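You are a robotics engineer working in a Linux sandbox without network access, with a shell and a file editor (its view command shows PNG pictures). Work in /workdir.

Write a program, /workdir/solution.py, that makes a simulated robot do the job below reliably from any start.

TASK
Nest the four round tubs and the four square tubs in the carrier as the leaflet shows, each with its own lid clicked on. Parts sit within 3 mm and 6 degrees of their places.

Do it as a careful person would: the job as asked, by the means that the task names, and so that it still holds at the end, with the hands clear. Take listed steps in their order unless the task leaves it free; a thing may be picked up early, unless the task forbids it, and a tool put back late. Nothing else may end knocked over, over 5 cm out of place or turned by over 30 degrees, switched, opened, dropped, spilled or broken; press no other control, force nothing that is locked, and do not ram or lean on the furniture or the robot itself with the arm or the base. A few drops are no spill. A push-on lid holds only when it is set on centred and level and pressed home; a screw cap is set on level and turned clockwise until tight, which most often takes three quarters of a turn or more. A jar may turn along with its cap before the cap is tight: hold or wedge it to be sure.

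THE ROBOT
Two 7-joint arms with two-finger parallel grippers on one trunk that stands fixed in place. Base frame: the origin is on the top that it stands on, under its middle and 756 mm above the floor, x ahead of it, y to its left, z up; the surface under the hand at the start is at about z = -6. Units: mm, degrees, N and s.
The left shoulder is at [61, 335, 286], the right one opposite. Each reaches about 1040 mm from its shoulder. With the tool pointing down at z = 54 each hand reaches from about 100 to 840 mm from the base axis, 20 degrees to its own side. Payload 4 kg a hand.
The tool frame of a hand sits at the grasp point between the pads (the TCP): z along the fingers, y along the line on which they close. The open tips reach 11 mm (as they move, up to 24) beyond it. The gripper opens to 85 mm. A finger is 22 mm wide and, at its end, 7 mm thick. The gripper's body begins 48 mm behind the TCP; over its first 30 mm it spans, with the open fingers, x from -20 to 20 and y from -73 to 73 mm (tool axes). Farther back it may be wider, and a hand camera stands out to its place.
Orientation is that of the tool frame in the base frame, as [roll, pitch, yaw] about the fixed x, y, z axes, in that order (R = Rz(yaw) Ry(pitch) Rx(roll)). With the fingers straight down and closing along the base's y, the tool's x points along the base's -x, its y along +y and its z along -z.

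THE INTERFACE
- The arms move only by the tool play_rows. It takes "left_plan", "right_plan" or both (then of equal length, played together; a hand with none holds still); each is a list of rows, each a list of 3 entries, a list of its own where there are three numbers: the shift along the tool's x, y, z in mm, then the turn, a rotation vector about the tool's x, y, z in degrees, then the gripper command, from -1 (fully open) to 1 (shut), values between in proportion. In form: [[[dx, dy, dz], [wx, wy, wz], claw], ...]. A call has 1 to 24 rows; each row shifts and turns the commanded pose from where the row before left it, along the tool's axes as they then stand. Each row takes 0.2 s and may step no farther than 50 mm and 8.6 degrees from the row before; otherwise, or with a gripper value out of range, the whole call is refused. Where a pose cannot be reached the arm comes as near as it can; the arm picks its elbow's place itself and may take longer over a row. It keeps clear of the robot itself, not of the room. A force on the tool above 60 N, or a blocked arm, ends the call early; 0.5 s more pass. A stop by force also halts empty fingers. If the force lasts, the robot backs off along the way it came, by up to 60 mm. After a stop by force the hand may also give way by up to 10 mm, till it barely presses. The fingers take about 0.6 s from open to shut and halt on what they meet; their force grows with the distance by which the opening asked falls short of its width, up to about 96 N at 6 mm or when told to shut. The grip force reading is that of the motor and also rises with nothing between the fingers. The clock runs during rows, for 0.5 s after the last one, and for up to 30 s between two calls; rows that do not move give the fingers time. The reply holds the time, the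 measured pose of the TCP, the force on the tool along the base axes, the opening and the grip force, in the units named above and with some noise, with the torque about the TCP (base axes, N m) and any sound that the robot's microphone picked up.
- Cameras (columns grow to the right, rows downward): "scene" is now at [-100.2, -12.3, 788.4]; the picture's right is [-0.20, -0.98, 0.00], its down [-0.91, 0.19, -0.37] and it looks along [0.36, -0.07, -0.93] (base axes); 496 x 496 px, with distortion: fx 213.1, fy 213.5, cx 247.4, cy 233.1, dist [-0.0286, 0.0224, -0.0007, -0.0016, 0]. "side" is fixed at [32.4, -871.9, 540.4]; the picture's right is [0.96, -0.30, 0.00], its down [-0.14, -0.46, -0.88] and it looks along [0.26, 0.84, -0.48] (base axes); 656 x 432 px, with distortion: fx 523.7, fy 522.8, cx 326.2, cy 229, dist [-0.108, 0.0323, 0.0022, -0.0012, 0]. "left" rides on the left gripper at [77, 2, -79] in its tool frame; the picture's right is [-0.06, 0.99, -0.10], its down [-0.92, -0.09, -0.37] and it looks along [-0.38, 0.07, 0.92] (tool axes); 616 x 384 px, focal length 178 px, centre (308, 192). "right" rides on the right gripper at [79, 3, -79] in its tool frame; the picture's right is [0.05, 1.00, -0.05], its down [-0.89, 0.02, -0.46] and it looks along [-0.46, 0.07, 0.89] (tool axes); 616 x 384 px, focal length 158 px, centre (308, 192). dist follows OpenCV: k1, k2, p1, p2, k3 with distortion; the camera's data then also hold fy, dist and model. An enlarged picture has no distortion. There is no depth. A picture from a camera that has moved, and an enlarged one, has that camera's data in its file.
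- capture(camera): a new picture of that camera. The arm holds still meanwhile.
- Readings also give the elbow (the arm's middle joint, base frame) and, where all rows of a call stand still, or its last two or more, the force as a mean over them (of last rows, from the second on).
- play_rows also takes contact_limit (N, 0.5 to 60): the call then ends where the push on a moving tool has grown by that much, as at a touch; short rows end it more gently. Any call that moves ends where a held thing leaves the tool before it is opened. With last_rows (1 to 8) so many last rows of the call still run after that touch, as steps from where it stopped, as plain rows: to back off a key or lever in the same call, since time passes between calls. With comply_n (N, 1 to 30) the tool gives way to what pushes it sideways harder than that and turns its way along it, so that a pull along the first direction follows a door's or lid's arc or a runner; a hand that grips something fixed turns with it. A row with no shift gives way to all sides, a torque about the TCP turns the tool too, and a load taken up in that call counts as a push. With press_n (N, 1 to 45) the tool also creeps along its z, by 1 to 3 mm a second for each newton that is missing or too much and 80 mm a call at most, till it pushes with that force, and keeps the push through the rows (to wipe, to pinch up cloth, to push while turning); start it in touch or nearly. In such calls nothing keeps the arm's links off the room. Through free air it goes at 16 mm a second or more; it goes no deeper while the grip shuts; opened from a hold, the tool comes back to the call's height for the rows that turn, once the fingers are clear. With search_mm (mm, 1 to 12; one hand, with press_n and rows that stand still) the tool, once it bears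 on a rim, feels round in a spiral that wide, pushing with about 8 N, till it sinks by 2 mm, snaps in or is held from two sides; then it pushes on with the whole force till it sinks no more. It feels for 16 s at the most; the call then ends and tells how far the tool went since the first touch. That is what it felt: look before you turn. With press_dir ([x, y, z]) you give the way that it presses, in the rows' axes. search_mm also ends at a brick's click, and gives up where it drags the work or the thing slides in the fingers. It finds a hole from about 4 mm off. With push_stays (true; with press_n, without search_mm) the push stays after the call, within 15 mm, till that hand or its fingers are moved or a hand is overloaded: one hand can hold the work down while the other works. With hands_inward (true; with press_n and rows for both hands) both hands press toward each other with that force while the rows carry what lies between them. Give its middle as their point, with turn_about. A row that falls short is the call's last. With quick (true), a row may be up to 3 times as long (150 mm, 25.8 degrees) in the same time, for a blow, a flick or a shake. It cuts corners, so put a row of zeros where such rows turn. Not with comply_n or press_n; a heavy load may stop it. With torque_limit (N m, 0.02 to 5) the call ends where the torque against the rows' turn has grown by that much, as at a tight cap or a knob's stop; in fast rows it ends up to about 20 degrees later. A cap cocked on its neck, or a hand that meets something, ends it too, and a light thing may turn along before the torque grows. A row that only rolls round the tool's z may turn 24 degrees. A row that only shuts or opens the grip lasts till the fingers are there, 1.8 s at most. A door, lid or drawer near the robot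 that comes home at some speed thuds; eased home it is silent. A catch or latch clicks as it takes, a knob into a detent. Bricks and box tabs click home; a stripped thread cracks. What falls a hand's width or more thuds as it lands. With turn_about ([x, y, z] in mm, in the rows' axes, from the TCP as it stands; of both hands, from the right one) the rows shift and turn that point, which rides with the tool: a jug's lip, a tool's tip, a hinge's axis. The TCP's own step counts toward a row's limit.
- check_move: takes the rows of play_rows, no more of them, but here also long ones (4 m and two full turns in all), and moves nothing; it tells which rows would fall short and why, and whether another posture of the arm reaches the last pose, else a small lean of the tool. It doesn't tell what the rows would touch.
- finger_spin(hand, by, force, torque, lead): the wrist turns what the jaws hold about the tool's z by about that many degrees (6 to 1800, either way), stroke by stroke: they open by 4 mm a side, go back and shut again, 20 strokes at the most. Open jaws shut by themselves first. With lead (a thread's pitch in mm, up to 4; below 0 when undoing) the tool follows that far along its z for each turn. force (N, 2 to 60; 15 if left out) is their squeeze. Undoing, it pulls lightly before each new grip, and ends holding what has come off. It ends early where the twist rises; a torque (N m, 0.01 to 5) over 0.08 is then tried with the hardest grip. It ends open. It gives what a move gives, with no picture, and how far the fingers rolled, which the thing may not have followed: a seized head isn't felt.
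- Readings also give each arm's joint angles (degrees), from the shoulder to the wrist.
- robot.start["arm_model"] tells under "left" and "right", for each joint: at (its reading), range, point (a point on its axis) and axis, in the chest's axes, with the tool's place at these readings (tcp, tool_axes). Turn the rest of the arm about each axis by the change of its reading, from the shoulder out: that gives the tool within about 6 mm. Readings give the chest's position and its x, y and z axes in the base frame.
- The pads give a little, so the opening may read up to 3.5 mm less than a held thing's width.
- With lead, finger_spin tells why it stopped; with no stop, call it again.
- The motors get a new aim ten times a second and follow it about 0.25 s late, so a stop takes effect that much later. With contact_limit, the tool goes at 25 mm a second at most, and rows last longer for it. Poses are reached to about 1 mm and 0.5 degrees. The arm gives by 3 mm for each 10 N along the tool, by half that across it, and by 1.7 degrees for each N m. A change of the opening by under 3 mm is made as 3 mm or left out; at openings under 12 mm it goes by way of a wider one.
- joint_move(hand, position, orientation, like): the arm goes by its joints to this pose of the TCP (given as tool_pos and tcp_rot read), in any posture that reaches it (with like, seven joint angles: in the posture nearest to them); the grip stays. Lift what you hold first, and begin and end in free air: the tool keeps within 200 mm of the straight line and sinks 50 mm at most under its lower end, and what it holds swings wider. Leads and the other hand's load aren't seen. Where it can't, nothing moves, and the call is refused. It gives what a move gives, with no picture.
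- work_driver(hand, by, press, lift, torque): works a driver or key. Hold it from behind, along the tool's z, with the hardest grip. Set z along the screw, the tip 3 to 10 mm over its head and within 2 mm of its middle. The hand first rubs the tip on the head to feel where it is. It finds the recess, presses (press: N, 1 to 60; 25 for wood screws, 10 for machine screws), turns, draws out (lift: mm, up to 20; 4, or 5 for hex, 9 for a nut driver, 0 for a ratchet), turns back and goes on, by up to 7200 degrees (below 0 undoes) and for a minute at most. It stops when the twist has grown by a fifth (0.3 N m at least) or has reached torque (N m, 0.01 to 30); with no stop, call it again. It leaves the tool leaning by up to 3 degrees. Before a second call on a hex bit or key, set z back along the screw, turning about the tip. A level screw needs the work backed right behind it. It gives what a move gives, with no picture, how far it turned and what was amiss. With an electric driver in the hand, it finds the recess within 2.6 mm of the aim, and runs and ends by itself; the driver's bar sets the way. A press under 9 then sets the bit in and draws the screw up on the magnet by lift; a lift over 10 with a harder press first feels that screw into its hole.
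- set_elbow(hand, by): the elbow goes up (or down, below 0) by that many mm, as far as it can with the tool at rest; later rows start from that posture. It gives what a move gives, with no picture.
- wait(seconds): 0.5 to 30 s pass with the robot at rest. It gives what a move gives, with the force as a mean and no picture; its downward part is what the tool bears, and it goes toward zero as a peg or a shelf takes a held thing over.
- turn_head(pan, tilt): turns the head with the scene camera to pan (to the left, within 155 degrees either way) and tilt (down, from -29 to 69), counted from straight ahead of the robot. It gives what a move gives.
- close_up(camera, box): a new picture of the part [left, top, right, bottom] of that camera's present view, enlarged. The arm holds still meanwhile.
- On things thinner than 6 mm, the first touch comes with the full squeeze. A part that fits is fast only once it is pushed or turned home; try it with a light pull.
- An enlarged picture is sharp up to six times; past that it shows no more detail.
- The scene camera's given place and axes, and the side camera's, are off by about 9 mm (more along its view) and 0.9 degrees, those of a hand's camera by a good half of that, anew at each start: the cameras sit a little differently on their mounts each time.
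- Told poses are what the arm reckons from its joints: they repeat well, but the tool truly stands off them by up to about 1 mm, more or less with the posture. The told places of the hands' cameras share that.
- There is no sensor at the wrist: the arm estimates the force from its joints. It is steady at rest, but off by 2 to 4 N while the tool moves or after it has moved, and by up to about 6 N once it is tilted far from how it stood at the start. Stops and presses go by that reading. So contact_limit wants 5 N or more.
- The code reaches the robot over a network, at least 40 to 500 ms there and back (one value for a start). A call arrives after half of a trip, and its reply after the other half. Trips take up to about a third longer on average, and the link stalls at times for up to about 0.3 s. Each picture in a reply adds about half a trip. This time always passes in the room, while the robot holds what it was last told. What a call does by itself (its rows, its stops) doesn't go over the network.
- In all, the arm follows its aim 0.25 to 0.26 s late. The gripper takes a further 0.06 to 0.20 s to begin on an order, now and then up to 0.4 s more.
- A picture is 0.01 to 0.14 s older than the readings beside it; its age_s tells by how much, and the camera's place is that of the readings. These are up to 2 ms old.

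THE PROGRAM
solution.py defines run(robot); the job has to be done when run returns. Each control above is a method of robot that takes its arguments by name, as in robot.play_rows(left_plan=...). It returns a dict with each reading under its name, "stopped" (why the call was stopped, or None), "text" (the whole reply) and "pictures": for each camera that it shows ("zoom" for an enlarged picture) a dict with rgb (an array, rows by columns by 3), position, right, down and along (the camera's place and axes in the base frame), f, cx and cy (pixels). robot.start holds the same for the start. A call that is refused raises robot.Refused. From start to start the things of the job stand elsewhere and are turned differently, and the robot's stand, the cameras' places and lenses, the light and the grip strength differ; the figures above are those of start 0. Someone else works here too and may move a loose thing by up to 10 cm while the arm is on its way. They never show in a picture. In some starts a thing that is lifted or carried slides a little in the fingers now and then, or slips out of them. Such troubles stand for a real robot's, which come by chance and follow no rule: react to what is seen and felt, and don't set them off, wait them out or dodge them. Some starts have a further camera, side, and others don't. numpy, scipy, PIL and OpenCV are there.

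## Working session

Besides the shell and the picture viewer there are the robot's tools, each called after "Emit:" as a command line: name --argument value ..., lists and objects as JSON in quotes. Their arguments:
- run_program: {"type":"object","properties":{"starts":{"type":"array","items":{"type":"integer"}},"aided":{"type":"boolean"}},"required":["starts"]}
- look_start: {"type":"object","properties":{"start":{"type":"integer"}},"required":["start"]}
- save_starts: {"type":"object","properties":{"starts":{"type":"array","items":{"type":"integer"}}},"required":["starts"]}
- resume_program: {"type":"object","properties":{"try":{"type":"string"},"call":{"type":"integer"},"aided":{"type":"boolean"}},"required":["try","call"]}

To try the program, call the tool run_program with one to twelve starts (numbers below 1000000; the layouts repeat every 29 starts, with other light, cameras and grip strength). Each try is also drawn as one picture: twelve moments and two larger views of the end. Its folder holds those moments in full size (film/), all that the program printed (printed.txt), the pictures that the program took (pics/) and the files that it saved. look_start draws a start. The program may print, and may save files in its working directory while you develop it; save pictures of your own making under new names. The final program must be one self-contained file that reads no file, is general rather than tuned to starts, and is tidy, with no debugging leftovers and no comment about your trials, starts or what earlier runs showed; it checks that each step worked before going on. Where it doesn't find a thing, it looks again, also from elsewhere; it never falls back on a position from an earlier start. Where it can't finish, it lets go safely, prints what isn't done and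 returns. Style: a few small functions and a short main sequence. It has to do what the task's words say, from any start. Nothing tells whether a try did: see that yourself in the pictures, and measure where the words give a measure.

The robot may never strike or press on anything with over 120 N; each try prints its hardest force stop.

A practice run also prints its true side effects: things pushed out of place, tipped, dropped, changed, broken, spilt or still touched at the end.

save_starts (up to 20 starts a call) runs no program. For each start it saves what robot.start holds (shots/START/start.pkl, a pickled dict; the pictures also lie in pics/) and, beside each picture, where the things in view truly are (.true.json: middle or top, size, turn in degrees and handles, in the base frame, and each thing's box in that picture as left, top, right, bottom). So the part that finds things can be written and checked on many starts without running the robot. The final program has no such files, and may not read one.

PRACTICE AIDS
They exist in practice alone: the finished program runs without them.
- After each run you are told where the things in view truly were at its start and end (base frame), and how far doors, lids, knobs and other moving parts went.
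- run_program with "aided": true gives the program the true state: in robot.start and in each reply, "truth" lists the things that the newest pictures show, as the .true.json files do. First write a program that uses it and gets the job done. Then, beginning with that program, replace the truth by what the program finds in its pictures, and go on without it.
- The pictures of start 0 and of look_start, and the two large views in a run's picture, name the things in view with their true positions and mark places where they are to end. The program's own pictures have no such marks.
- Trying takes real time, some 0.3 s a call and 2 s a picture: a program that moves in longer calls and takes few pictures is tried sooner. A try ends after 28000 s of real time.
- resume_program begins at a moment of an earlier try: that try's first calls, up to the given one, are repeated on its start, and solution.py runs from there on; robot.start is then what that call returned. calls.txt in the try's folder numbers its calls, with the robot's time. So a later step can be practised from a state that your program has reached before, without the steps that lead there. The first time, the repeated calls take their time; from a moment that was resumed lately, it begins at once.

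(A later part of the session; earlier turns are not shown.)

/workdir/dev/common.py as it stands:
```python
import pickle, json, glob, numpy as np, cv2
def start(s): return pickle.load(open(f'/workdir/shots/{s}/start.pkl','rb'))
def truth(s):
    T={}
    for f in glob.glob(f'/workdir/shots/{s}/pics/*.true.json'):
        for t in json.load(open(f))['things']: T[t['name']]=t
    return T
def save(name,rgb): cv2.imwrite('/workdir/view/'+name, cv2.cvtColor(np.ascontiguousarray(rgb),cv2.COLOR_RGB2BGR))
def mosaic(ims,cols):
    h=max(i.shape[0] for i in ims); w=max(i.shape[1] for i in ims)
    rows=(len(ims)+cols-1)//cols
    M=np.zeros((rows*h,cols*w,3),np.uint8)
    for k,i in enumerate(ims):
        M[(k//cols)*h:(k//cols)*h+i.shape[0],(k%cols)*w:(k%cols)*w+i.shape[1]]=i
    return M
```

View /workdir/view/scenes0.png

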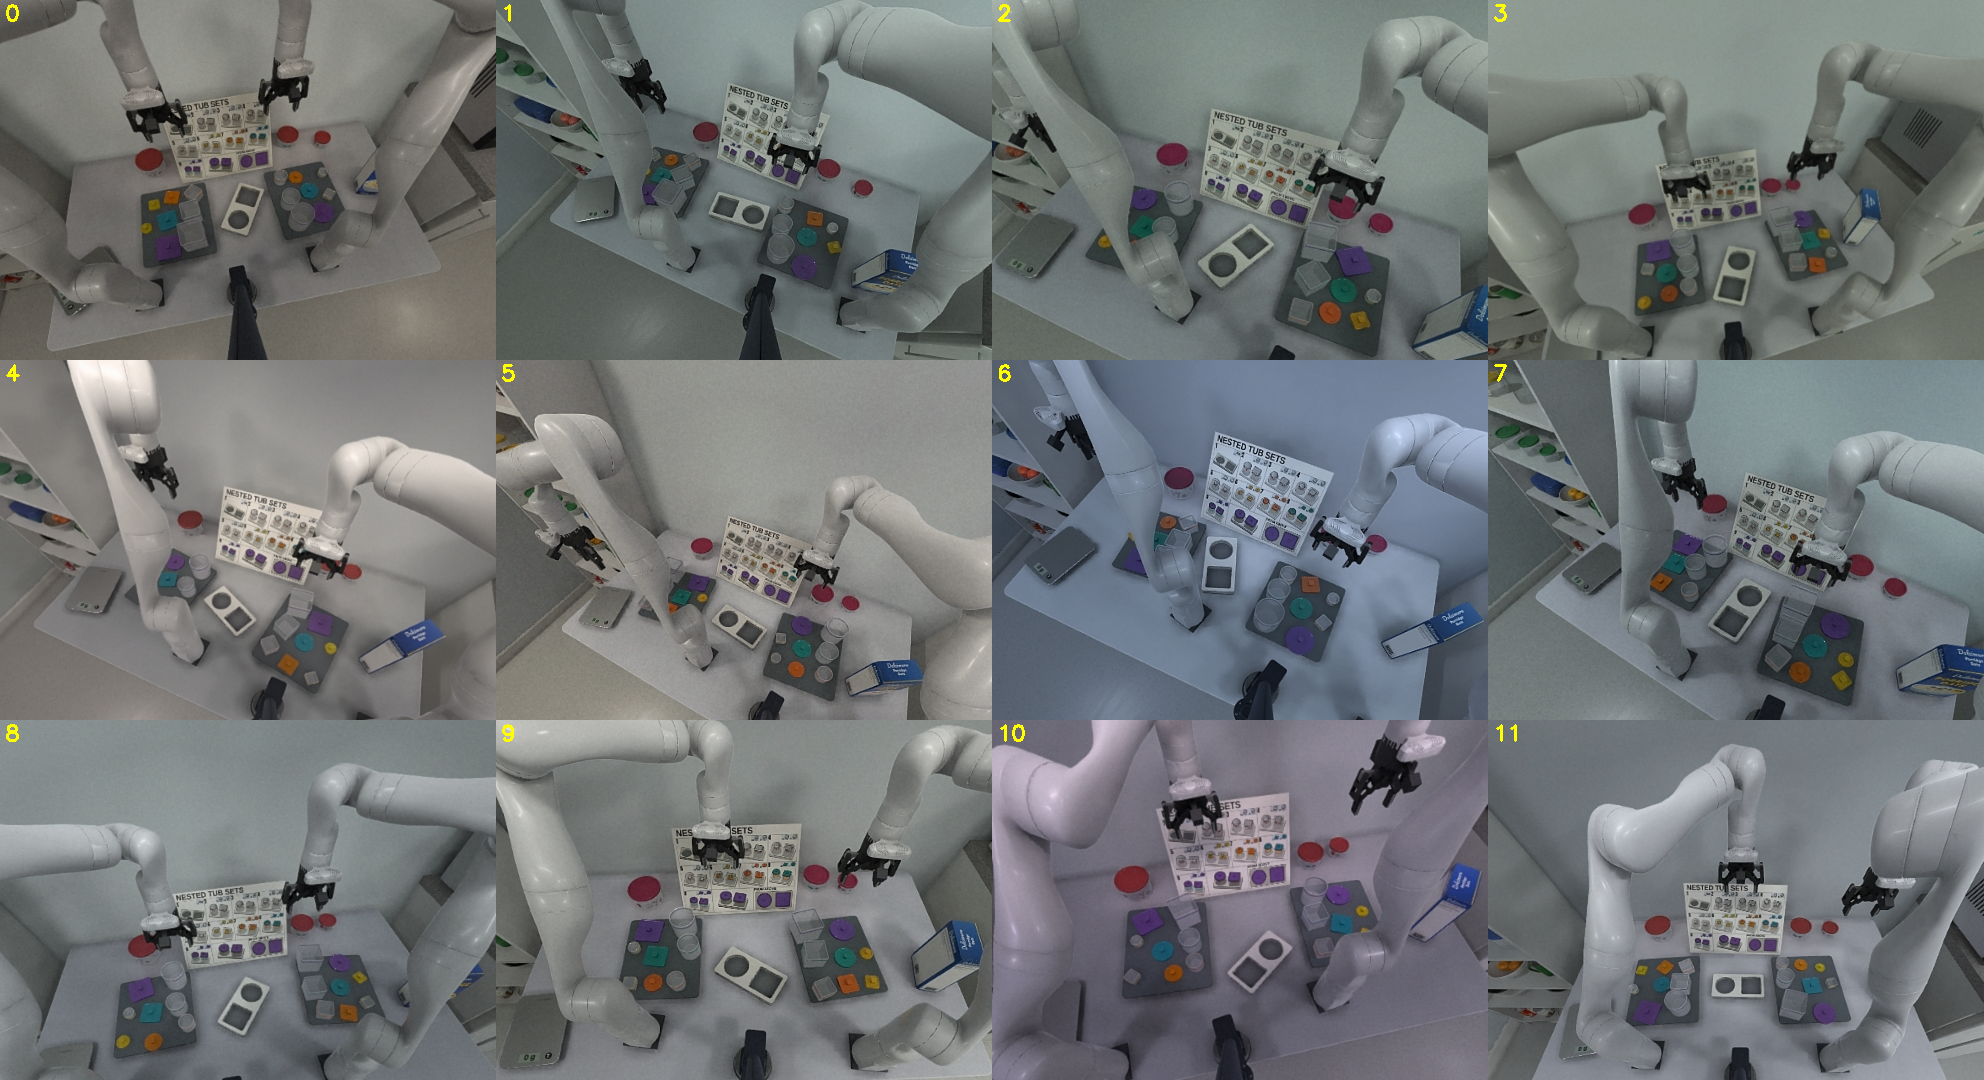

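```bash
cd /workdir; cat > solution.py <<'E'
def run(robot):
    r=robot.close_up(camera="scene", box=[200,60,350,210])
    print(r.keys(), r['text']); print({k:(v if k!='rgb' else v.shape) for k,v in r['pictures']['zoom'].items()})
    r=robot.close_up(camera="scene", box=[205,80,285,160])
    r=robot.close_up(camera="scene", box=[265,100,345,180])
    r=robot.close_up(camera="scene", box=[205,120,295,200])
    r=robot.close_up(camera="scene", box=[190,165,280,245])
    r=robot.close_up(camera="scene", box=[245,190,365,310])
    r=robot.close_up(camera="right", box=[150,0,450,200])
    print({k:(v if k!='rgb' else v.shape) for k,v in r['pictures']['zoom'].items()})
    r=robot.close_up(camera="right", box=[0,0,616,384])
    print({k:(v if k!='rgb' else v.shape) for k,v in r['pictures']['zoom'].items()})
    r=robot.close_up(camera="side", box=[200,150,500,400])
    print({k:(v if k!='rgb' else v.shape) for k,v in r['pictures']['zoom'].items()})
    r=robot.capture(camera="right")
    print(r['text'], r['pictures'].keys())
    r=robot.play_rows(right_plan=[[[0,0,-10],[0,0,0],-1]])
    print(r['text'], r['pictures'].keys())
    r=robot.check_move(right_plan=[[[0,0,-10],[0,0,0],-1],[[-1000,0,-10],[0,0,0],-1]])
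    print(r)
    print([a for a in dir(robot) if not a.startswith('__')])
E
```

```text
(no output)
```

Emit:
run_program --starts '[6]'

```text
start 6: the program ran to its end; ended at 3 s after 12 calls; force stops 0; side effects: none; picture: runs/003_start6/film.png
truly, at the start (base frame, mm): tub carrier middle [274.0, 371.0, 3.0], turned -146.0 degrees; tiny round tub middle [389.0, -28.0, 25.0], turned -165.0 degrees; small round tub middle [365.0, 143.0, 35.0], turned 11.0 degrees; medium round tub middle [284.0, 135.0, 45.0], turned -122.0 degrees; large round tub middle [191.0, 112.0, 55.0], turned -58.0 degrees; tiny square tub middle [293.0, -43.0, 25.0], turned 75.0 degrees; small square tub middle [324.0, 563.0, 35.0], turned 66.0 degrees; medium square tub middle [231.0, 524.0, 45.0], turned -73.0 degrees; large square tub middle [140.0, 490.0, 55.0], turned -66.0 degrees; tiny round lid middle [237.0, 721.0, 23.0], turned -65.0 degrees; small round lid middle [294.0, 647.0, 23.0], turned -13.0 degrees; medium round lid middle [299.0, 41.0, 23.0], turned -167.0 degrees; large round lid middle [200.0, -13.0, 23.0], turned 89.0 degrees; tiny square lid middle [174.0, 706.0, 23.0], turned -14.0 degrees; small square lid middle [397.0, 62.0, 23.0], turned 36.0 degrees; medium square lid middle [202.0, 622.0, 23.0], turned -72.0 degrees
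truly, at the end (base frame, mm): tub carrier middle [274.0, 371.0, 3.0], turned -146.0 degrees; tiny round tub middle [389.0, -28.0, 25.0], turned -165.0 degrees; small round tub middle [365.0, 143.0, 35.0], turned 11.0 degrees; medium round tub middle [284.0, 135.0, 45.0], turned -122.0 degrees; large round tub middle [191.0, 112.0, 55.0], turned -58.0 degrees; tiny square tub middle [293.0, -43.0, 25.0], turned 75.0 degrees; small square tub middle [324.0, 563.0, 35.0], turned 66.0 degrees; medium square tub middle [231.0, 524.0, 45.0], turned -73.0 degrees; large square tub middle [140.0, 490.0, 55.0], turned -66.0 degrees; tiny round lid middle [237.0, 721.0, 23.0], turned -65.0 degrees; small round lid middle [294.0, 647.0, 23.0], turned -13.0 degrees; medium round lid middle [299.0, 41.0, 23.0], turned -167.0 degrees; large round lid middle [200.0, -13.0, 23.0], turned 89.0 degrees; tiny square lid middle [174.0, 706.0, 23.0], turned -14.0 degrees; small square lid middle [397.0, 62.0, 23.0], turned 36.0 degrees; medium square lid middle [202.0, 622.0, 23.0], turned -72.0 degrees
dict_keys(['stopped', 'text', '3.17 times; it has an f, cx and cy of its own', 'pictures']) 3.17 times; it has an f, cx and cy of its own
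{'position': array([-110.5,   37.5,  789.1]), 'right': array([ 0.6033, -0.7975,  0.    ]), 'down': array([-0.7382, -0.5584, -0.3786]), 'along': array([ 0.3019,  0.2284, -0.9256]), 'f': 794.9, 'cx': 140.7, 'cy': 623.7, 'age_s': 0.044, 'rgb': (496, 496, 3)}
{'position': array([291.2,  62.3, 308.5]), 'right': array([-0.0323,  0.9966, -0.0759]), 'down': array([0.8701, 0.0655, 0.4886]), 'along': array([ 0.4919, -0.0503, -0.8692]), 'f': 300.4, 'cx': 323.4, 'cy': 368.6, 'age_s': 0.031, 'rgb': (384, 616, 3)}
{'position': array([291.3,  62.3, 308.6]), 'right': array([-0.0323,  0.9966, -0.0759]), 'down': array([0.87  , 0.0655, 0.4887]), 'along': array([ 0.492 , -0.0503, -0.8691]), 'f': 156.4, 'cx': 308.0, 'cy': 192.0, 'age_s': 0.041, 'rgb': (384, 616, 3)}
{'position': array([-503.7, 1292.5,  661.1]), 'right': array([-0.81  , -0.5865,  0.    ]), 'down': array([-0.2511,  0.3468, -0.9037]), 'along': array([ 0.53  , -0.732 , -0.4281]), 'f': 951.8, 'cx': 282.5, 'cy': 104.1, 'age_s': 0.034, 'rgb': (437, 656, 3)}
taken dict_keys(['right'])
time_s: 2.8
left_tool_pos: [206.1, 781.1, 273.3]
left_tcp_rot: [-180.0, 0.0, -180.0]
left_wrist_force: [0.1, 0.0, 0.0]
left_wrist_torque: [0.06, -0.04, 0.03]
left_gripper_width: 85.2
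left_gripper_force: 0.1
left_joint angles: [-57.1, 24.8, 23.1, 82.5, -9.8, 74.7, -99.1]
left_elbow: [151.8, 483.1, 667.1]
right_tool_pos: [371.1, 57.1, 244.1]
right_tcp_rot: [-180.0, -0.1, -180.0]
right_wrist_force: [-0.5, -0.2, -1.4]
right_wrist_torque: [0.0, 0.05, -0.07]
right_gripper_width: 85.2
right_gripper_force: 0.2
right_joint angles: [48.0, 28.5, -4.8, 80.6, 2.4, 71.0, 127.0]
right_elbow: [197.9, -185.1, 656.1]
right joints allow a turn about the tool's z of: [350.0, -90.0]
chest position: [0.0, 0.1, 285.6]
chest axes: [[1.0, 0.0, 0.0], [0.0, 1.0, 0.0], [0.0, 0.0, 1.0]]
head pan, tilt: [37.1, 67.8] dict_keys([])
{'stopped': None, 'text': 'right hand would fall short: row 2 (row 2: joint 4 at its end (1 is at the shoulder); short by 752.0 mm and 0.0 degrees; no clear posture reaches the last pose from here)', 'right hand would fall short': 'row 2 (row 2: joint 4 at its end (1 is at the shoulder); short by 752.0 mm and 0.0 degrees; no clear posture reaches the last pose from here)', 'pictures': {}}
['Refused', '_answer', '_n', 'start']
```

```bash
cd /workdir; ls runs/003_start6 runs/003_start6/*; cat runs/003_start6/calls.txt; cat > dev/mos.py <<'E'
import sys; sys.path.insert(0,'/workdir/dev')
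from common import *
out,cols,sc=sys.argv[1],int(sys.argv[2]),float(sys.argv[3])
ims=[cv2.resize(cv2.imread(f)[:,:,::-1],None,fx=sc,fy=sc,interpolation=cv2.INTER_CUBIC) for f in sys.argv[4:]]
save(out,mosaic(ims,cols))
E
python3 dev/mos.py a.png 3 1.3 $(ls runs/003_start6/pics/*zoom*.png | head -6)
```

```text
runs/003_start6/calls.txt
runs/003_start6/film.png
runs/003_start6/printed.txt
runs/003_start6/solution.py

runs/003_start6:
calls.txt
film
film.png
pics
printed.txt
solution.py

runs/003_start6/film:
00_0s.png
01_0s.png
02_0s.png
03_0s.png
04_0s.png
05_0s.png
06_3s.png
07_3s.png
08_3s.png
09_3s.png
10_3s.png
11_3s.png

runs/003_start6/pics:
000_left.json
000_left.png
000_right.json
000_right.png
000_scene.json
000_scene.png
000_side.json
000_side.png
001_zoom.json
001_zoom.png
002_zoom.json
002_zoom.png
003_zoom.json
003_zoom.png
004_zoom.json
004_zoom.png
005_zoom.json
005_zoom.png
006_zoom.json
006_zoom.png
007_zoom.json
007_zoom.png
008_zoom.json
008_zoom.png
009_zoom.json
009_zoom.png
010_right.json
010_right.png
1 0.1 s close_up
2 0.3 s close_up
3 0.5 s close_up
4 0.7 s close_up
5 0.9 s close_up
6 1.1 s close_up
7 1.3 s close_up
8 1.5 s close_up
9 1.7 s close_up
10 1.9 s capture
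11 2.8 s play_rows
12 2.9 s check_move
```

View /workdir/view/a.png

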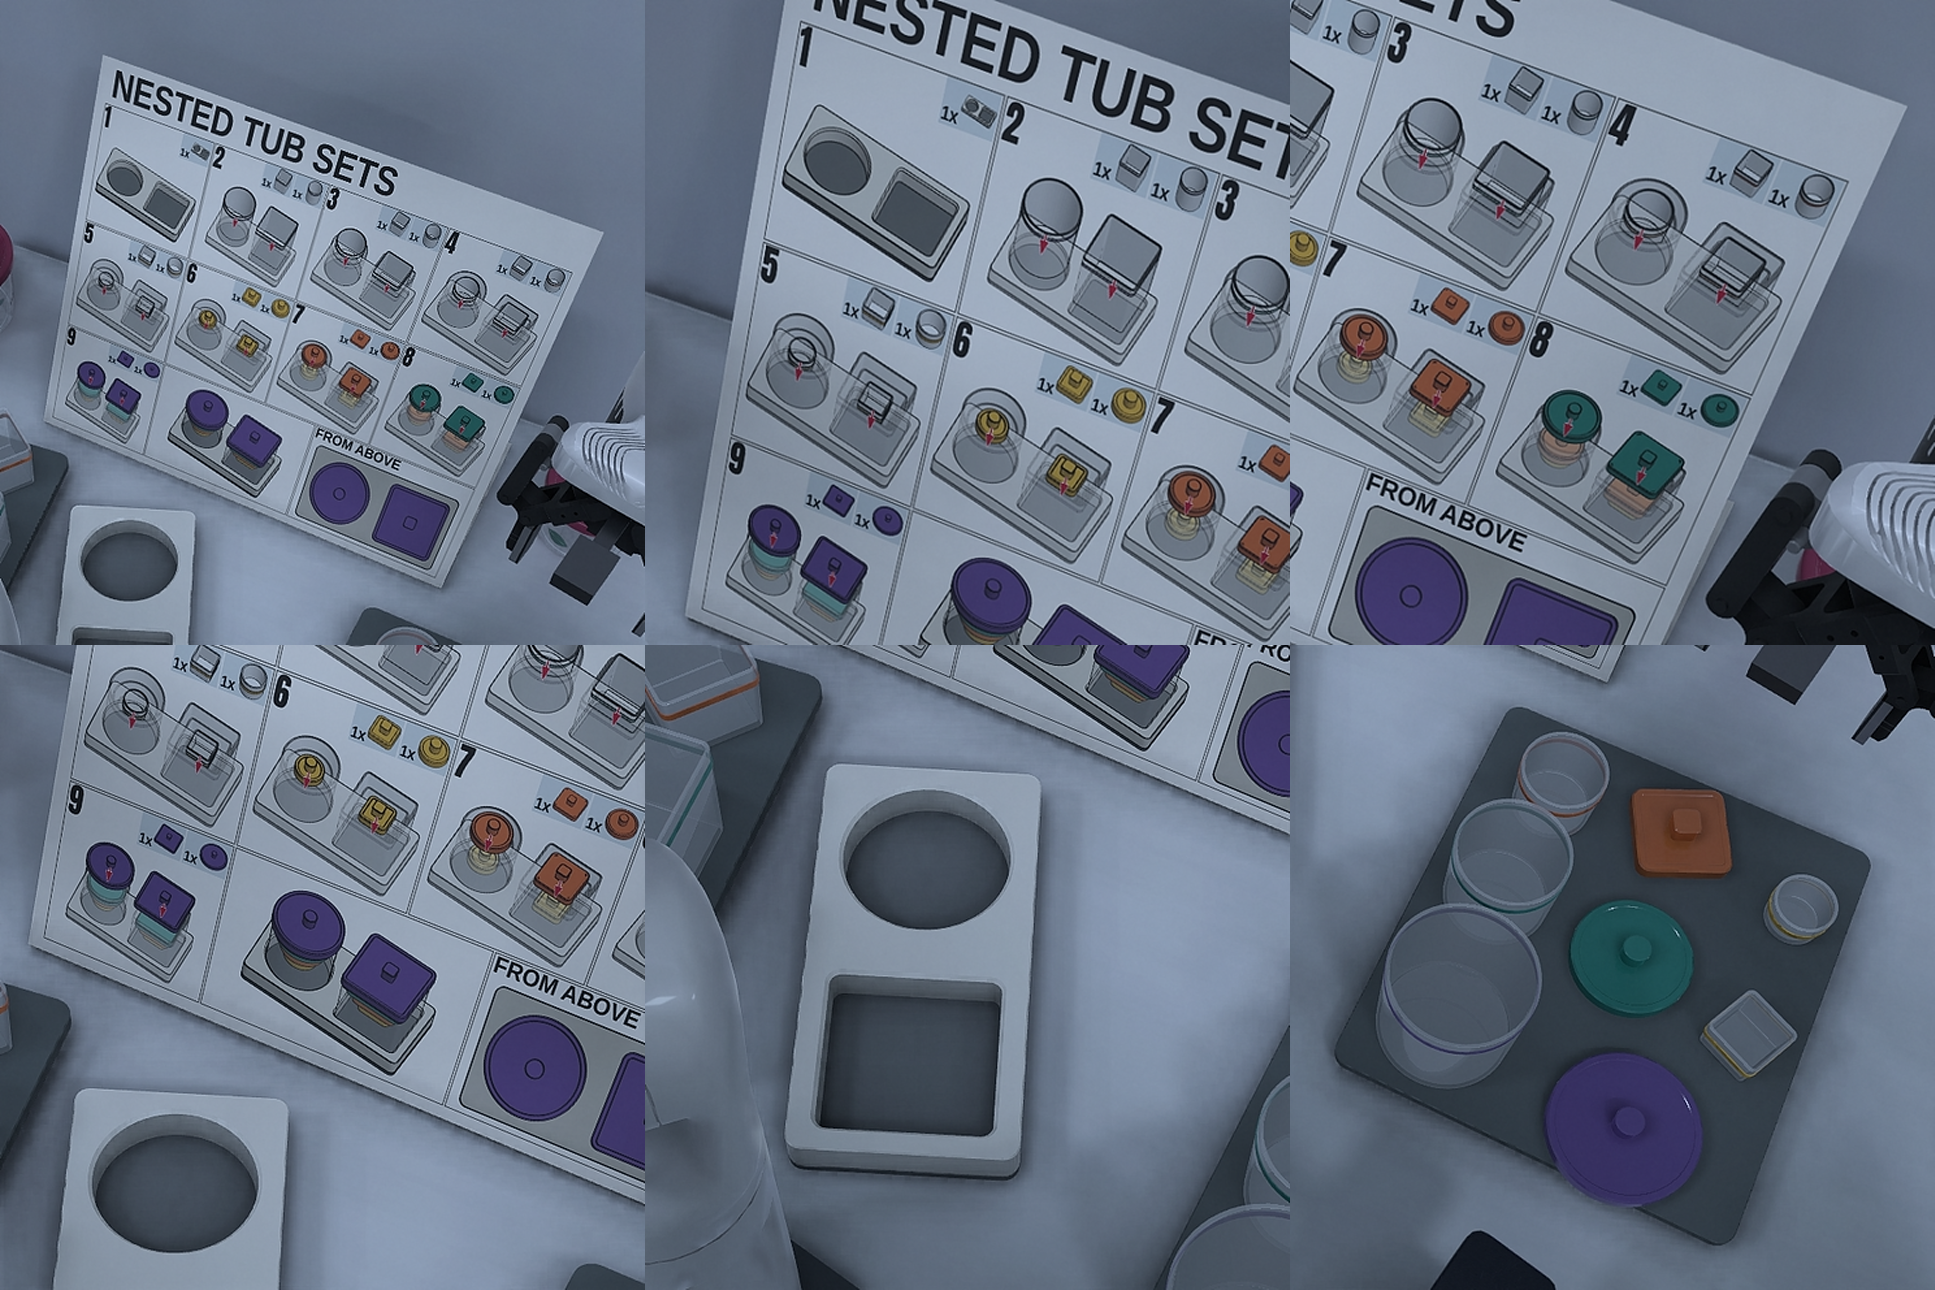

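```bash
cd /workdir; cat > dev/lib0.py <<'E'
import numpy as np, cv2, time, pickle
from scipy.spatial.transform import Rotation as Rot
def down(yaw):
    return Rot.from_euler('z',yaw,degrees=True).as_matrix()@np.diag([-1.,1,-1])
class Arm:
    def __init__(s,robot,name):
        s.robot,s.name=robot,name; s.read(robot.start); s.claw=-1. if s.width>80 else 1.
    def read(s,r):
        n=s.name; s.r=r
        s.p=np.array(r[n+'_tool_pos'],float); s.R=Rot.from_euler('xyz',r[n+'_tcp_rot'],degrees=True).as_matrix()
        s.width=r[n+'_gripper_width']; s.F=np.array(r[n+'_wrist_force']); s.q=np.array(r[n+'_joint angles'])
    def play(s,rows,**k):
        r=s.robot.play_rows(**{s.name+'_plan':rows},**k); s.read(r)
        if r['stopped']: print('STOP',r['stopped'])
        return r
    def rows(s,p,R,step=40,ang=8):
        w=Rot.from_matrix(s.R.T@R).as_rotvec(); d=np.array(p,float)-s.p
        n=int(max(1,np.ceil(np.linalg.norm(d)/step),np.ceil(np.degrees(np.linalg.norm(w))/ang)))
        out=[];Rc=s.R
        for i in range(n):
            out.append([(Rc.T@d/n).tolist(),np.degrees(w/n).tolist(),s.claw]); Rc=Rc@Rot.from_rotvec(w/n).as_matrix()
        return out
    def move(s,p,R=None,step=40,**k):
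        rows=s.rows(p,s.R if R is None else R,step)
        for i in range(0,len(rows),24):
            r=s.play(rows[i:i+24],**k)
            if r['stopped']: break
        return r
    def grip(s,w):
        s.claw=float(np.clip(1-2*w/85,-1,1)); return s.play([[[0,0,0],[0,0,0],s.claw]])
    def shot(s,box=None):
        if box is None: pic=s.robot.capture(camera=s.name)['pictures'][s.name]
        else: pic=s.robot.close_up(camera=s.name,box=[int(b) for b in box])['pictures']['zoom']
        pic=dict(pic); pic['tp']=s.p.copy(); pic['tR']=s.R.copy(); pic['width']=s.width; pic['q']=s.q.copy(); pic['hand']=s.name
        SHOTS.append(pic); return pic
    def log(s,t=''):
        r=s.r; n=s.name
        print(t,r['time_s'],s.p,r[n+'_tcp_rot'],'F',s.F,'T',r[n+'_wrist_torque'],'w',s.width,r[n+'_gripper_force'],[l for l in r['text'].split('\n') if not l.startswith(('left_','right_','chest','head','time','left joints','right joints'))])
    def zoom_on(s,P,rad):
        st=s.robot.start
        c=CAM[s.name]
        X=c['R'].T@(s.R.T@(np.array(P,float)-s.p)-c['t'])
        u=308+c['f']*X[0]/X[2]; v=192+c['f']*X[1]/X[2]; h=min(192,max(32,c['f']*rad/X[2])); w=h*616/384
        u=np.clip(u,w,616-w); v=np.clip(v,h,384-h)
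        return s.shot([u-w,v-h,u+w,v+h])
SHOTS=[];CAM={}
def setup(robot):
    A={n:Arm(robot,n) for n in('left','right')}
    for n,a in A.items():
        p=robot.start['pictures'].get(n) or robot.capture(camera=n)['pictures'][n]
        CAM[n]=dict(R=a.R.T@np.array([p['right'],p['down'],p['along']]).T,t=a.R.T@(p['position']-a.p),f=p['f'])
    return A['left'],A['right']
def dump(): pickle.dump(SHOTS,open('shots.pkl','wb'))
E
cat > /tmp/e.py <<'E'
def run(robot):
    L,R=setup(robot)
    print(robot.start['truth'][:2], len(robot.start['truth']))
    t0=time.time()
    # start 9
    T={t['name']:t for t in robot.start['truth']}
    for arm,names in((L,['large round tub','medium round tub','small round tub','small round lid','tiny square tub','medium square lid']),(R,['large square tub','medium square tub','small square tub','tub carrier'])):
        for n in names:
            c=np.array(T[n]['centre']); 
            arm.move([c[0]+45,c[1],150],down(0)); arm.log(n)
            arm.zoom_on(c,T[n]['size'][1]*0.9)
        arm.shot()
        if arm is L: arm.move([400,400,250])
    print(time.time()-t0)
    dump()
E
cat dev/lib0.py /tmp/e.py > solution.py; python3 -c "
import sys; sys.path.insert(0,'dev')
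from common import *
for n,t in truth(9).items(): print(n,t['centre'],t['yaw'],t['size'])"
```

```text
tub carrier [276.0, 31.0, 2.0] -116.0 [220.0, 110.0, 23.0]
tiny round tub [325.0, 432.0, 24.0] 21.0 [39.0, 39.0, 25.0]
small round tub [215.0, 258.0, 34.0] 97.0 [54.0, 54.0, 44.0]
medium round tub [336.0, 240.0, 43.0] 166.0 [69.0, 69.0, 63.0]
large round tub [422.0, 275.0, 52.0] -174.0 [85.0, 85.0, 81.0]
tiny square tub [196.0, 406.0, 24.0] 95.0 [39.0, 39.0, 25.0]
small square tub [235.0, -200.0, 34.0] 27.0 [54.0, 54.0, 44.0]
medium square tub [351.0, -170.0, 43.0] 98.0 [69.0, 69.0, 63.0]
large square tub [454.0, -142.0, 52.0] -68.0 [85.0, 85.0, 81.0]
tiny round lid [389.0, -356.0, 22.0] -50.0 [44.0, 44.0, 21.0]
small round lid [210.0, 337.0, 22.0] 63.0 [59.0, 59.0, 21.0]
medium round lid [365.0, -281.0, 22.0] 11.0 [74.0, 74.0, 21.0]
large round lid [479.0, -281.0, 22.0] -23.0 [90.0, 90.0, 21.0]
tiny square lid [283.0, -363.0, 22.0] -3.0 [44.0, 44.0, 21.0]
small square lid [270.0, -284.0, 22.0] 106.0 [59.0, 59.0, 21.0]
medium square lid [306.0, 354.0, 22.0] -90.0 [74.0, 74.0, 21.0]
```

Emit:
run_program --starts '[9]' --aided true

```text
start 9: the program ran to its end; ended at 27 s after 23 calls; force stops 0; side effects: none; picture: runs/004_start9/film.png
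truly, at the start (base frame, mm): tub carrier middle [276.0, 31.0, 2.0], turned -116.0 degrees; tiny round tub middle [325.0, 432.0, 24.0], turned 21.0 degrees; small round tub middle [215.0, 258.0, 34.0], turned 97.0 degrees; medium round tub middle [336.0, 240.0, 43.0], turned 166.0 degrees; large round tub middle [422.0, 275.0, 52.0], turned -174.0 degrees; tiny square tub middle [196.0, 406.0, 24.0], turned 95.0 degrees; small square tub middle [235.0, -200.0, 34.0], turned 27.0 degrees; medium square tub middle [351.0, -170.0, 43.0], turned 98.0 degrees; large square tub middle [454.0, -142.0, 52.0], turned -68.0 degrees; tiny round lid middle [389.0, -356.0, 22.0], turned -50.0 degrees; small round lid middle [210.0, 337.0, 22.0], turned 63.0 degrees; medium round lid middle [365.0, -281.0, 22.0], turned 11.0 degrees; large round lid middle [479.0, -281.0, 22.0], turned -23.0 degrees; tiny square lid middle [283.0, -363.0, 22.0], turned -3.0 degrees; small square lid middle [270.0, -284.0, 22.0], turned 106.0 degrees; medium square lid middle [306.0, 354.0, 22.0], turned -90.0 degrees
truly, at the end (base frame, mm): tub carrier middle [276.0, 31.0, 2.0], turned -116.0 degrees; tiny round tub middle [325.0, 432.0, 24.0], turned 21.0 degrees; small round tub middle [215.0, 258.0, 34.0], turned 97.0 degrees; medium round tub middle [336.0, 240.0, 43.0], turned 166.0 degrees; large round tub middle [422.0, 275.0, 52.0], turned -174.0 degrees; tiny square tub middle [196.0, 406.0, 24.0], turned 95.0 degrees; small square tub middle [235.0, -200.0, 34.0], turned 27.0 degrees; medium square tub middle [351.0, -170.0, 43.0], turned 98.0 degrees; large square tub middle [454.0, -142.0, 52.0], turned -68.0 degrees; tiny round lid middle [389.0, -356.0, 22.0], turned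 -50.0 degrees; small round lid middle [210.0, 337.0, 22.0], turned 63.0 degrees; medium round lid middle [365.0, -281.0, 22.0], turned 11.0 degrees; large round lid middle [479.0, -281.0, 22.0], turned -23.0 degrees; tiny square lid middle [283.0, -363.0, 22.0], turned -3.0 degrees; small square lid middle [270.0, -284.0, 22.0], turned 106.0 degrees; medium square lid middle [306.0, 354.0, 22.0], turned -90.0 degrees
[{'name': 'tub carrier', 'centre': [276.0, 31.0, 2.0], 'size': [220.0, 110.0, 23.0], 'yaw': -116.0, 'tilt': 0, 'foot_top_z': [-9.0, 14.0]}, {'name': 'tiny round tub', 'centre': [325.0, 432.0, 24.0], 'size': [39.0, 39.0, 25.0], 'yaw': 21.0, 'tilt': 0, 'foot_top_z': [12.0, 37.0]}] 16
large round tub 1.9 [466.6 275.1 150.3] [180.0, 0.1, 180.0] F [ 1.5 -5.4 -1.1] T [0.77, 0.24, -0.03] w 85.3 0.0 []
medium round tub 3.9 [381.6 239.5 150.6] [179.9, 0.3, 180.0] F [ 0.9 -1.8 -2. ] T [0.23, 0.24, -0.02] w 85.3 0.0 []
small round tub 6.1 [260.2 258.6 150.6] [179.8, -0.2, 179.9] F [ 2.6 -2.4 -1.8] T [0.44, 0.42, -0.07] w 85.3 0.1 []
small round lid 8.7 [254.7 336.1 149.8] [180.0, -0.4, 179.9] F [ 0.  -4.2 -1.3] T [0.56, -0.08, 0.0] w 85.3 0.1 []
tiny square tub 10.7 [240.7 407.  149.7] [-179.6, 0.3, 179.9] F [ 0.8 -3.2 -0.6] T [0.48, 0.07, 0.02] w 85.3 0.2 []
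medium square lid 13.0 [351.8 353.5 149.4] [179.6, -0.3, -179.9] F [ 2.  -1.7 -3. ] T [0.2, 0.32, -0.04] w 85.3 0.1 []
large square tub 17.5 [ 499.2 -141.8  149.9] [-179.9, 0.0, -180.0] F [ 1.5 -0.3 -0.3] T [0.16, 0.25, 0.06] w 85.3 0.0 []
medium square tub 20.3 [ 396.2 -169.9  149.5] [179.9, 0.1, 180.0] F [ 0.7  0.9 -1.1] T [0.02, 0.07, -0.04] w 85.3 0.0 []
small square tub 22.5 [ 280.3 -200.   150.8] [180.0, 0.4, -180.0] F [ 1.7  0.  -0.8] T [0.25, 0.46, -0.02] w 85.3 0.1 []
tub carrier 25.9 [320.9  30.2 149.2] [-179.9, -0.3, 179.9] F [ 0.9  0.7 -0.9] T [-0.02, 0.05, 0.04] w 85.3 0.0 []
24.767783641815186
```

```bash
cd /workdir; ls runs/004_start9; python3 dev/mos.py a.png 3 1.05 runs/004_start9/pics/*zoom*.png runs/004_start9/pics/0[01][1-9]_left.png
```

```text
calls.txt
film
film.png
pics
printed.txt
shots.pkl
solution.py
```

View /workdir/view/a.png

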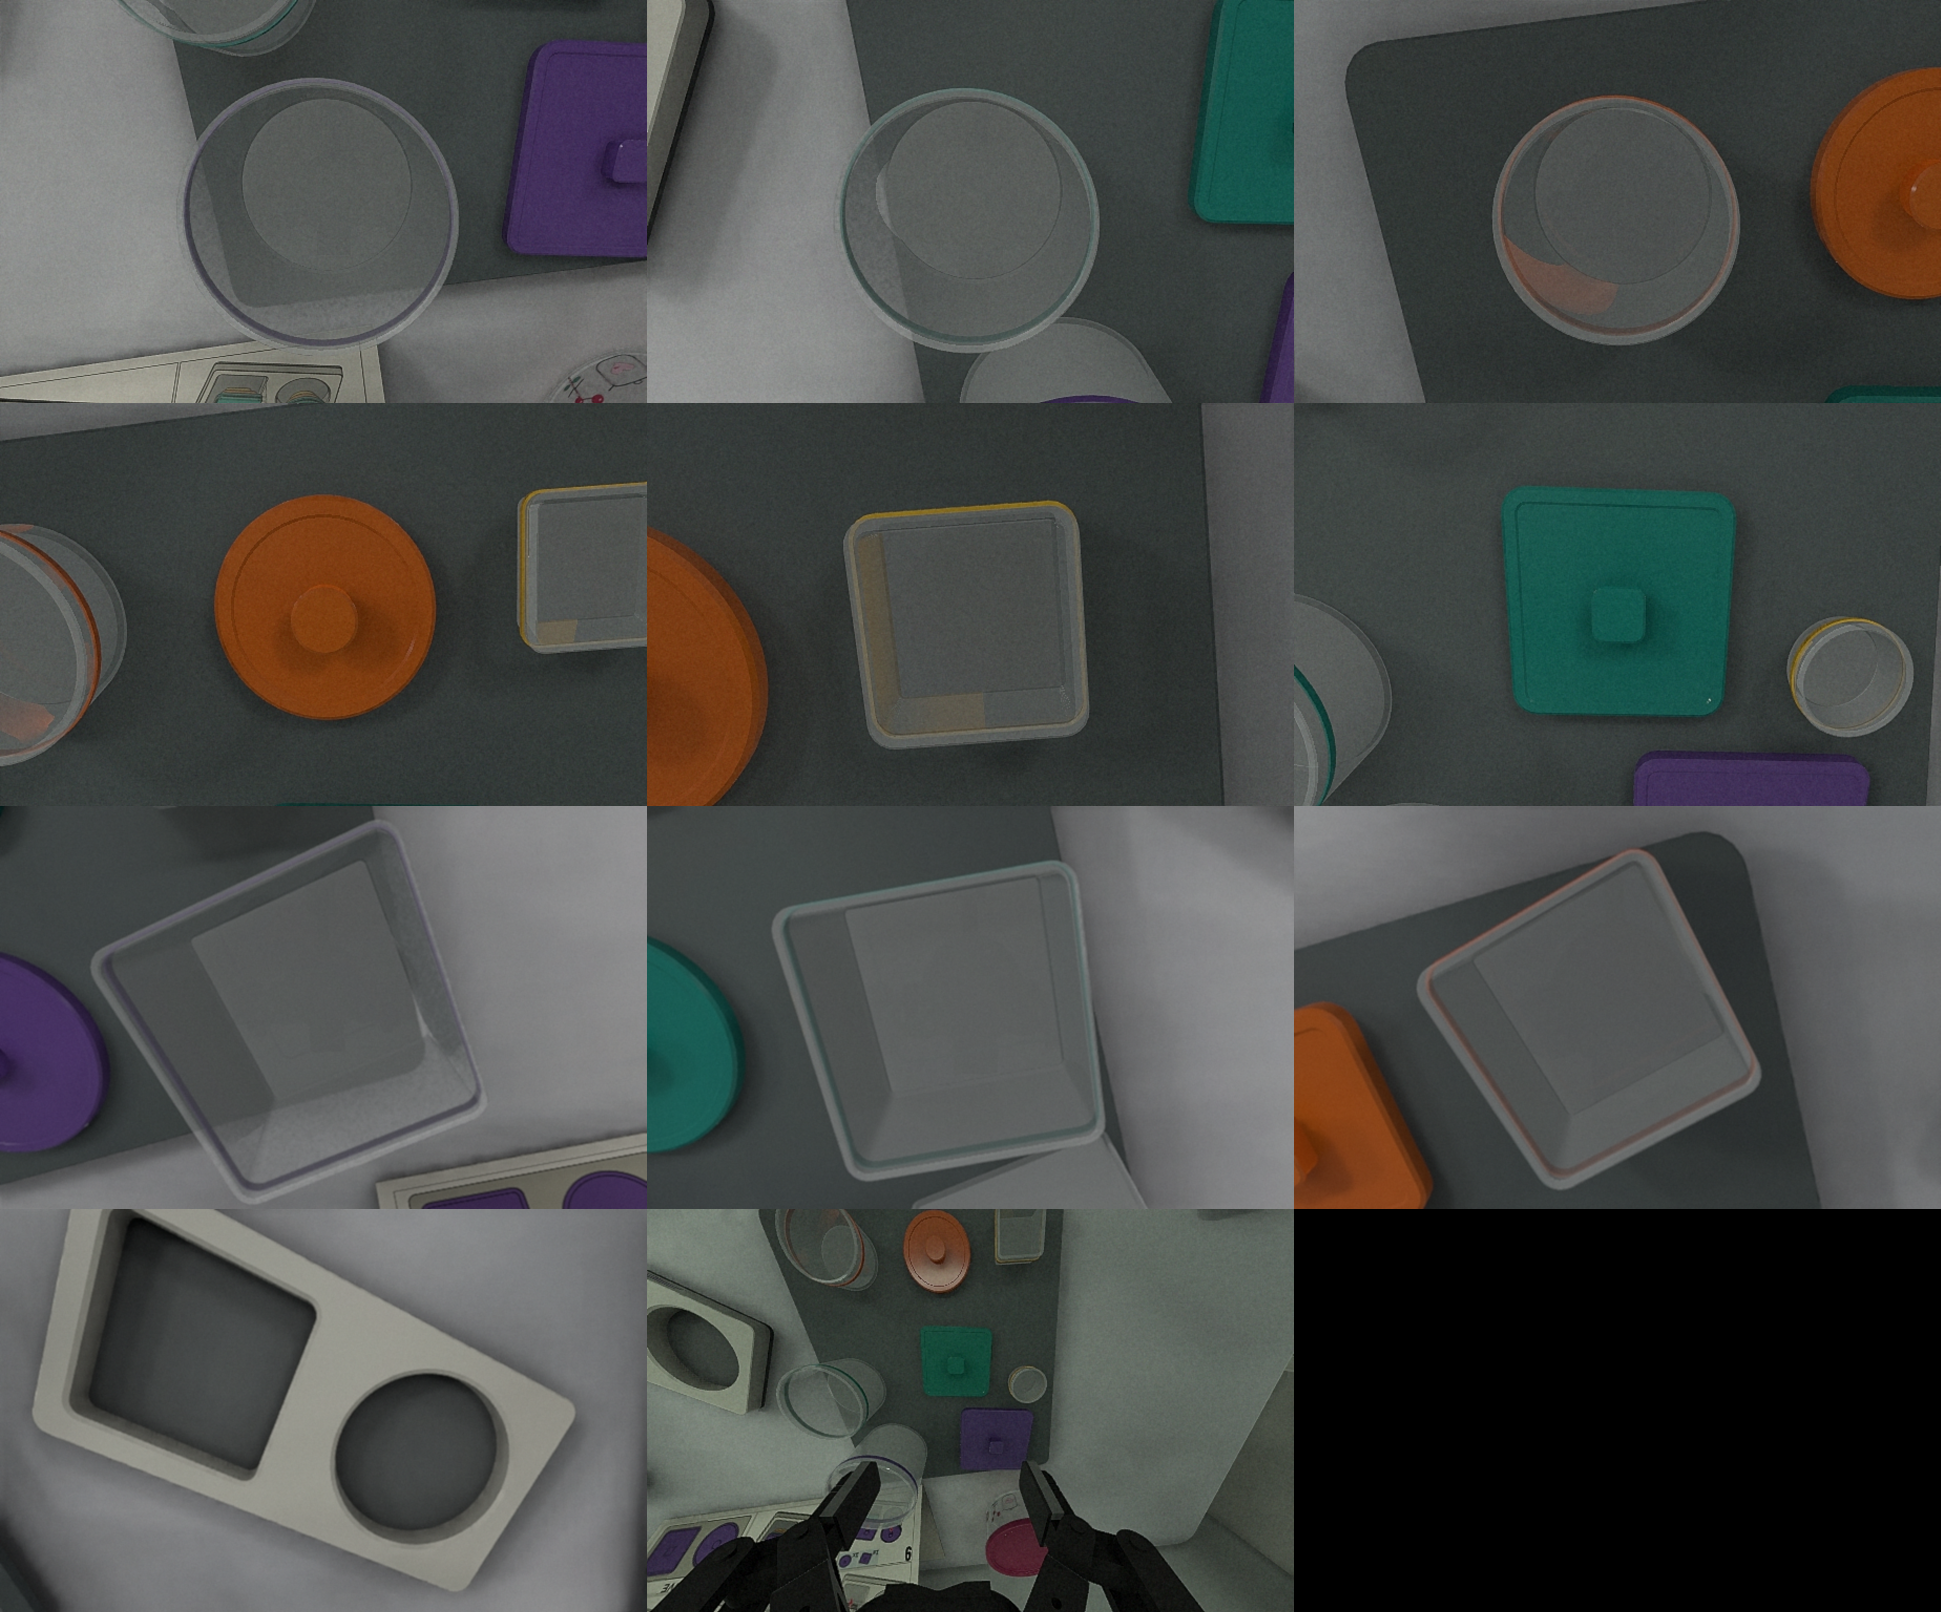

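```bash
cd /workdir; cat >> dev/common.py <<'E'
def proj(pic,P):
    d=np.asarray(P,float)-pic['position']; z=d@pic['along']
    return np.stack([pic['cx']+pic['f']*(d@pic['right'])/z, pic['cy']+pic['f']*(d@pic['down'])/z],-1)
def ortho(pic,c,z,yaw,hw,hh,res):
    u,v=np.meshgrid(np.arange(-hw,hw,1/res),np.arange(-hh,hh,1/res))
    a=np.radians(yaw)
    P=np.stack([c[0]+u*np.cos(a)+v*np.sin(a),c[1]+u*np.sin(a)-v*np.cos(a),u*0+z],-1)
    m=proj(pic,P).astype(np.float32)
    return cv2.remap(pic['rgb'],m[...,0]-.5,m[...,1]-.5,cv2.INTER_CUBIC)
E
cat > /tmp/a.py <<'E'
import sys; sys.path.insert(0,'/workdir/dev')
from common import *
S=pickle.load(open('runs/004_start9/shots.pkl','rb'))
im=ortho(S[-2],[276,31],14,-116,125,70,5)
for x in range(0,1250,50): cv2.line(im,(x+25,0),(x+25,10),(255,0,0))
save('a.png',im)
print(start(9)['pictures']['side']['position'])
save('b.png',start(9)['pictures']['side']['rgb'])
E
python3 /tmp/a.py
```

```text
[-24.1 846.5 403.5]
```

View /workdir/view/a.png

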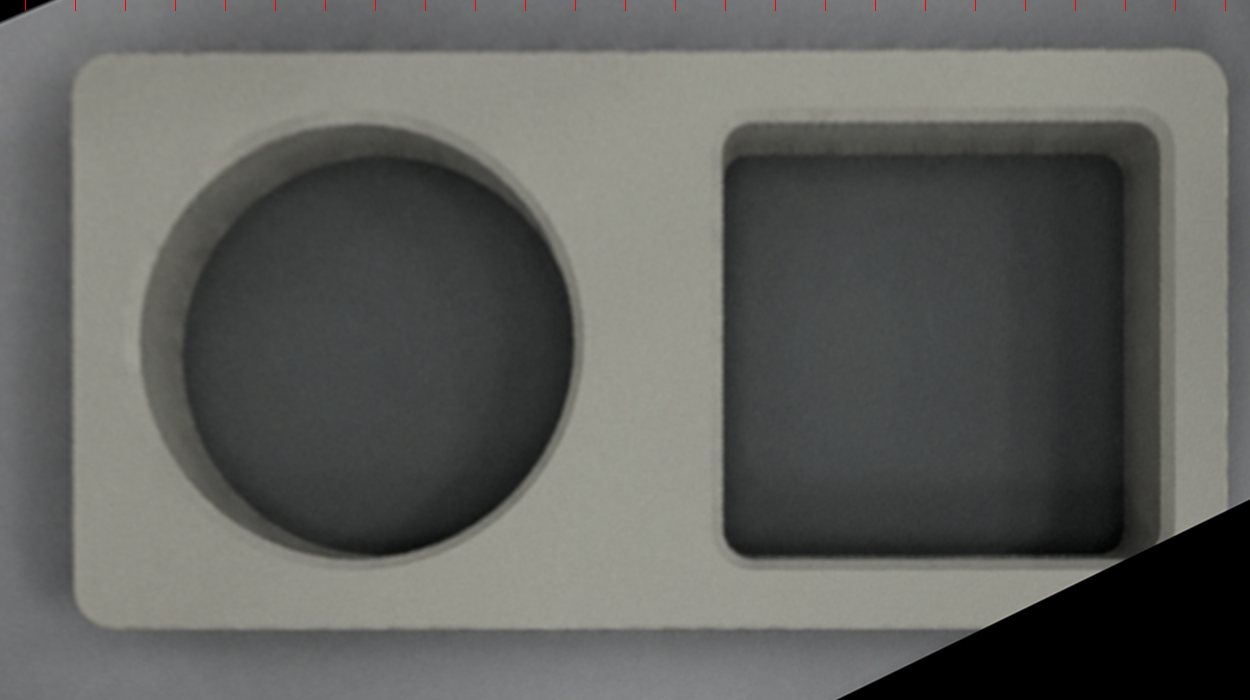

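```bash
cd /workdir; cat >> dev/lib0.py <<'E'
def tip(w):
    return 11+np.sqrt(57.5**2-(37-(85-w)/2)**2)-44
def side_zoom(robot,P,rad,cam='side'):
    p=robot.start['pictures'][cam]; d=np.array(P,float)-p['position']; z=d@p['along']
    u=p['cx']+p['f']*(d@p['right'])/z; v=p['cy']+p['f']*(d@p['down'])/z; h=p['f']*rad/z; H,W=p['rgb'].shape[:2]; w=h*W/H
    u=np.clip(u,w,W-w); v=np.clip(v,h,H-h)
    return robot.close_up(camera=cam,box=[int(u-w),int(v-h),int(u+w),int(v+h)])
E
cat > /tmp/e.py <<'E'
def run(robot):
    L,R=setup(robot)
    T={t['name']:t for t in robot.start['truth']}
    def tr(n): print('   truth',[ (t['centre'],t['yaw'],t['tilt'],t['foot_top_z']) for t in robot.capture(camera='left')['truth'] if t['name']==n])
    R.move([340,-60,190],Rot.from_euler('x',55,degrees=True).as_matrix()@down(0)); R.log('obs')
    W=np.array([300.1,80.4]); floor=-9+3
    for n in ['large round tub','medium round tub','small round tub','tiny round tub']:
        t=T[n]; c=np.array(t['centre']); top=t['foot_top_z'][1]; h=t['size'][2]
        ri=t['size'][0]/2-3; wc=2*np.sqrt(ri**2-121)-14; w=max(0,wc-10)
        dep=15 if h>50 else 10
        L.move([L.p[0],L.p[1],220]); L.move([c[0],c[1],220],down(0)); L.grip(w); L.log(n+' pre %.1f'%wc)
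        L.move([c[0],c[1],top+30],down(0)); L.move([c[0],c[1],top+28],down(0));
        L.move([c[0],c[1],top-dep+tip(wc)],down(0),contact_limit=8); L.log('down')
        L.grip(min(85,wc+15)); L.log('open'); L.grip(min(85,wc+15)); L.log('open')
        L.move([c[0],c[1],230],step=15); L.log('lift'); tr(n)
        L.move([W[0],W[1],230],down(0),step=25); L.log('over'); tr(n)
        R.zoom_on([W[0],W[1],200],70); L.zoom_on([W[0],W[1],215],60)
        zz=floor+h-dep+tip(wc)
        L.move([W[0],W[1],zz+80],down(0)); L.move([W[0],W[1],zz+78],down(0));
        L.move([W[0],W[1],zz-5],down(0),contact_limit=8); L.log('set %.1f'%zz); tr(n)
        R.zoom_on([W[0],W[1],60],70)
        L.grip(w); L.log('rel'); L.move([W[0],W[1],150],step=15); tr(n)
        floor+=2.5
    dump()
E
cat dev/lib0.py /tmp/e.py > solution.py
```

```text
(no output)
```

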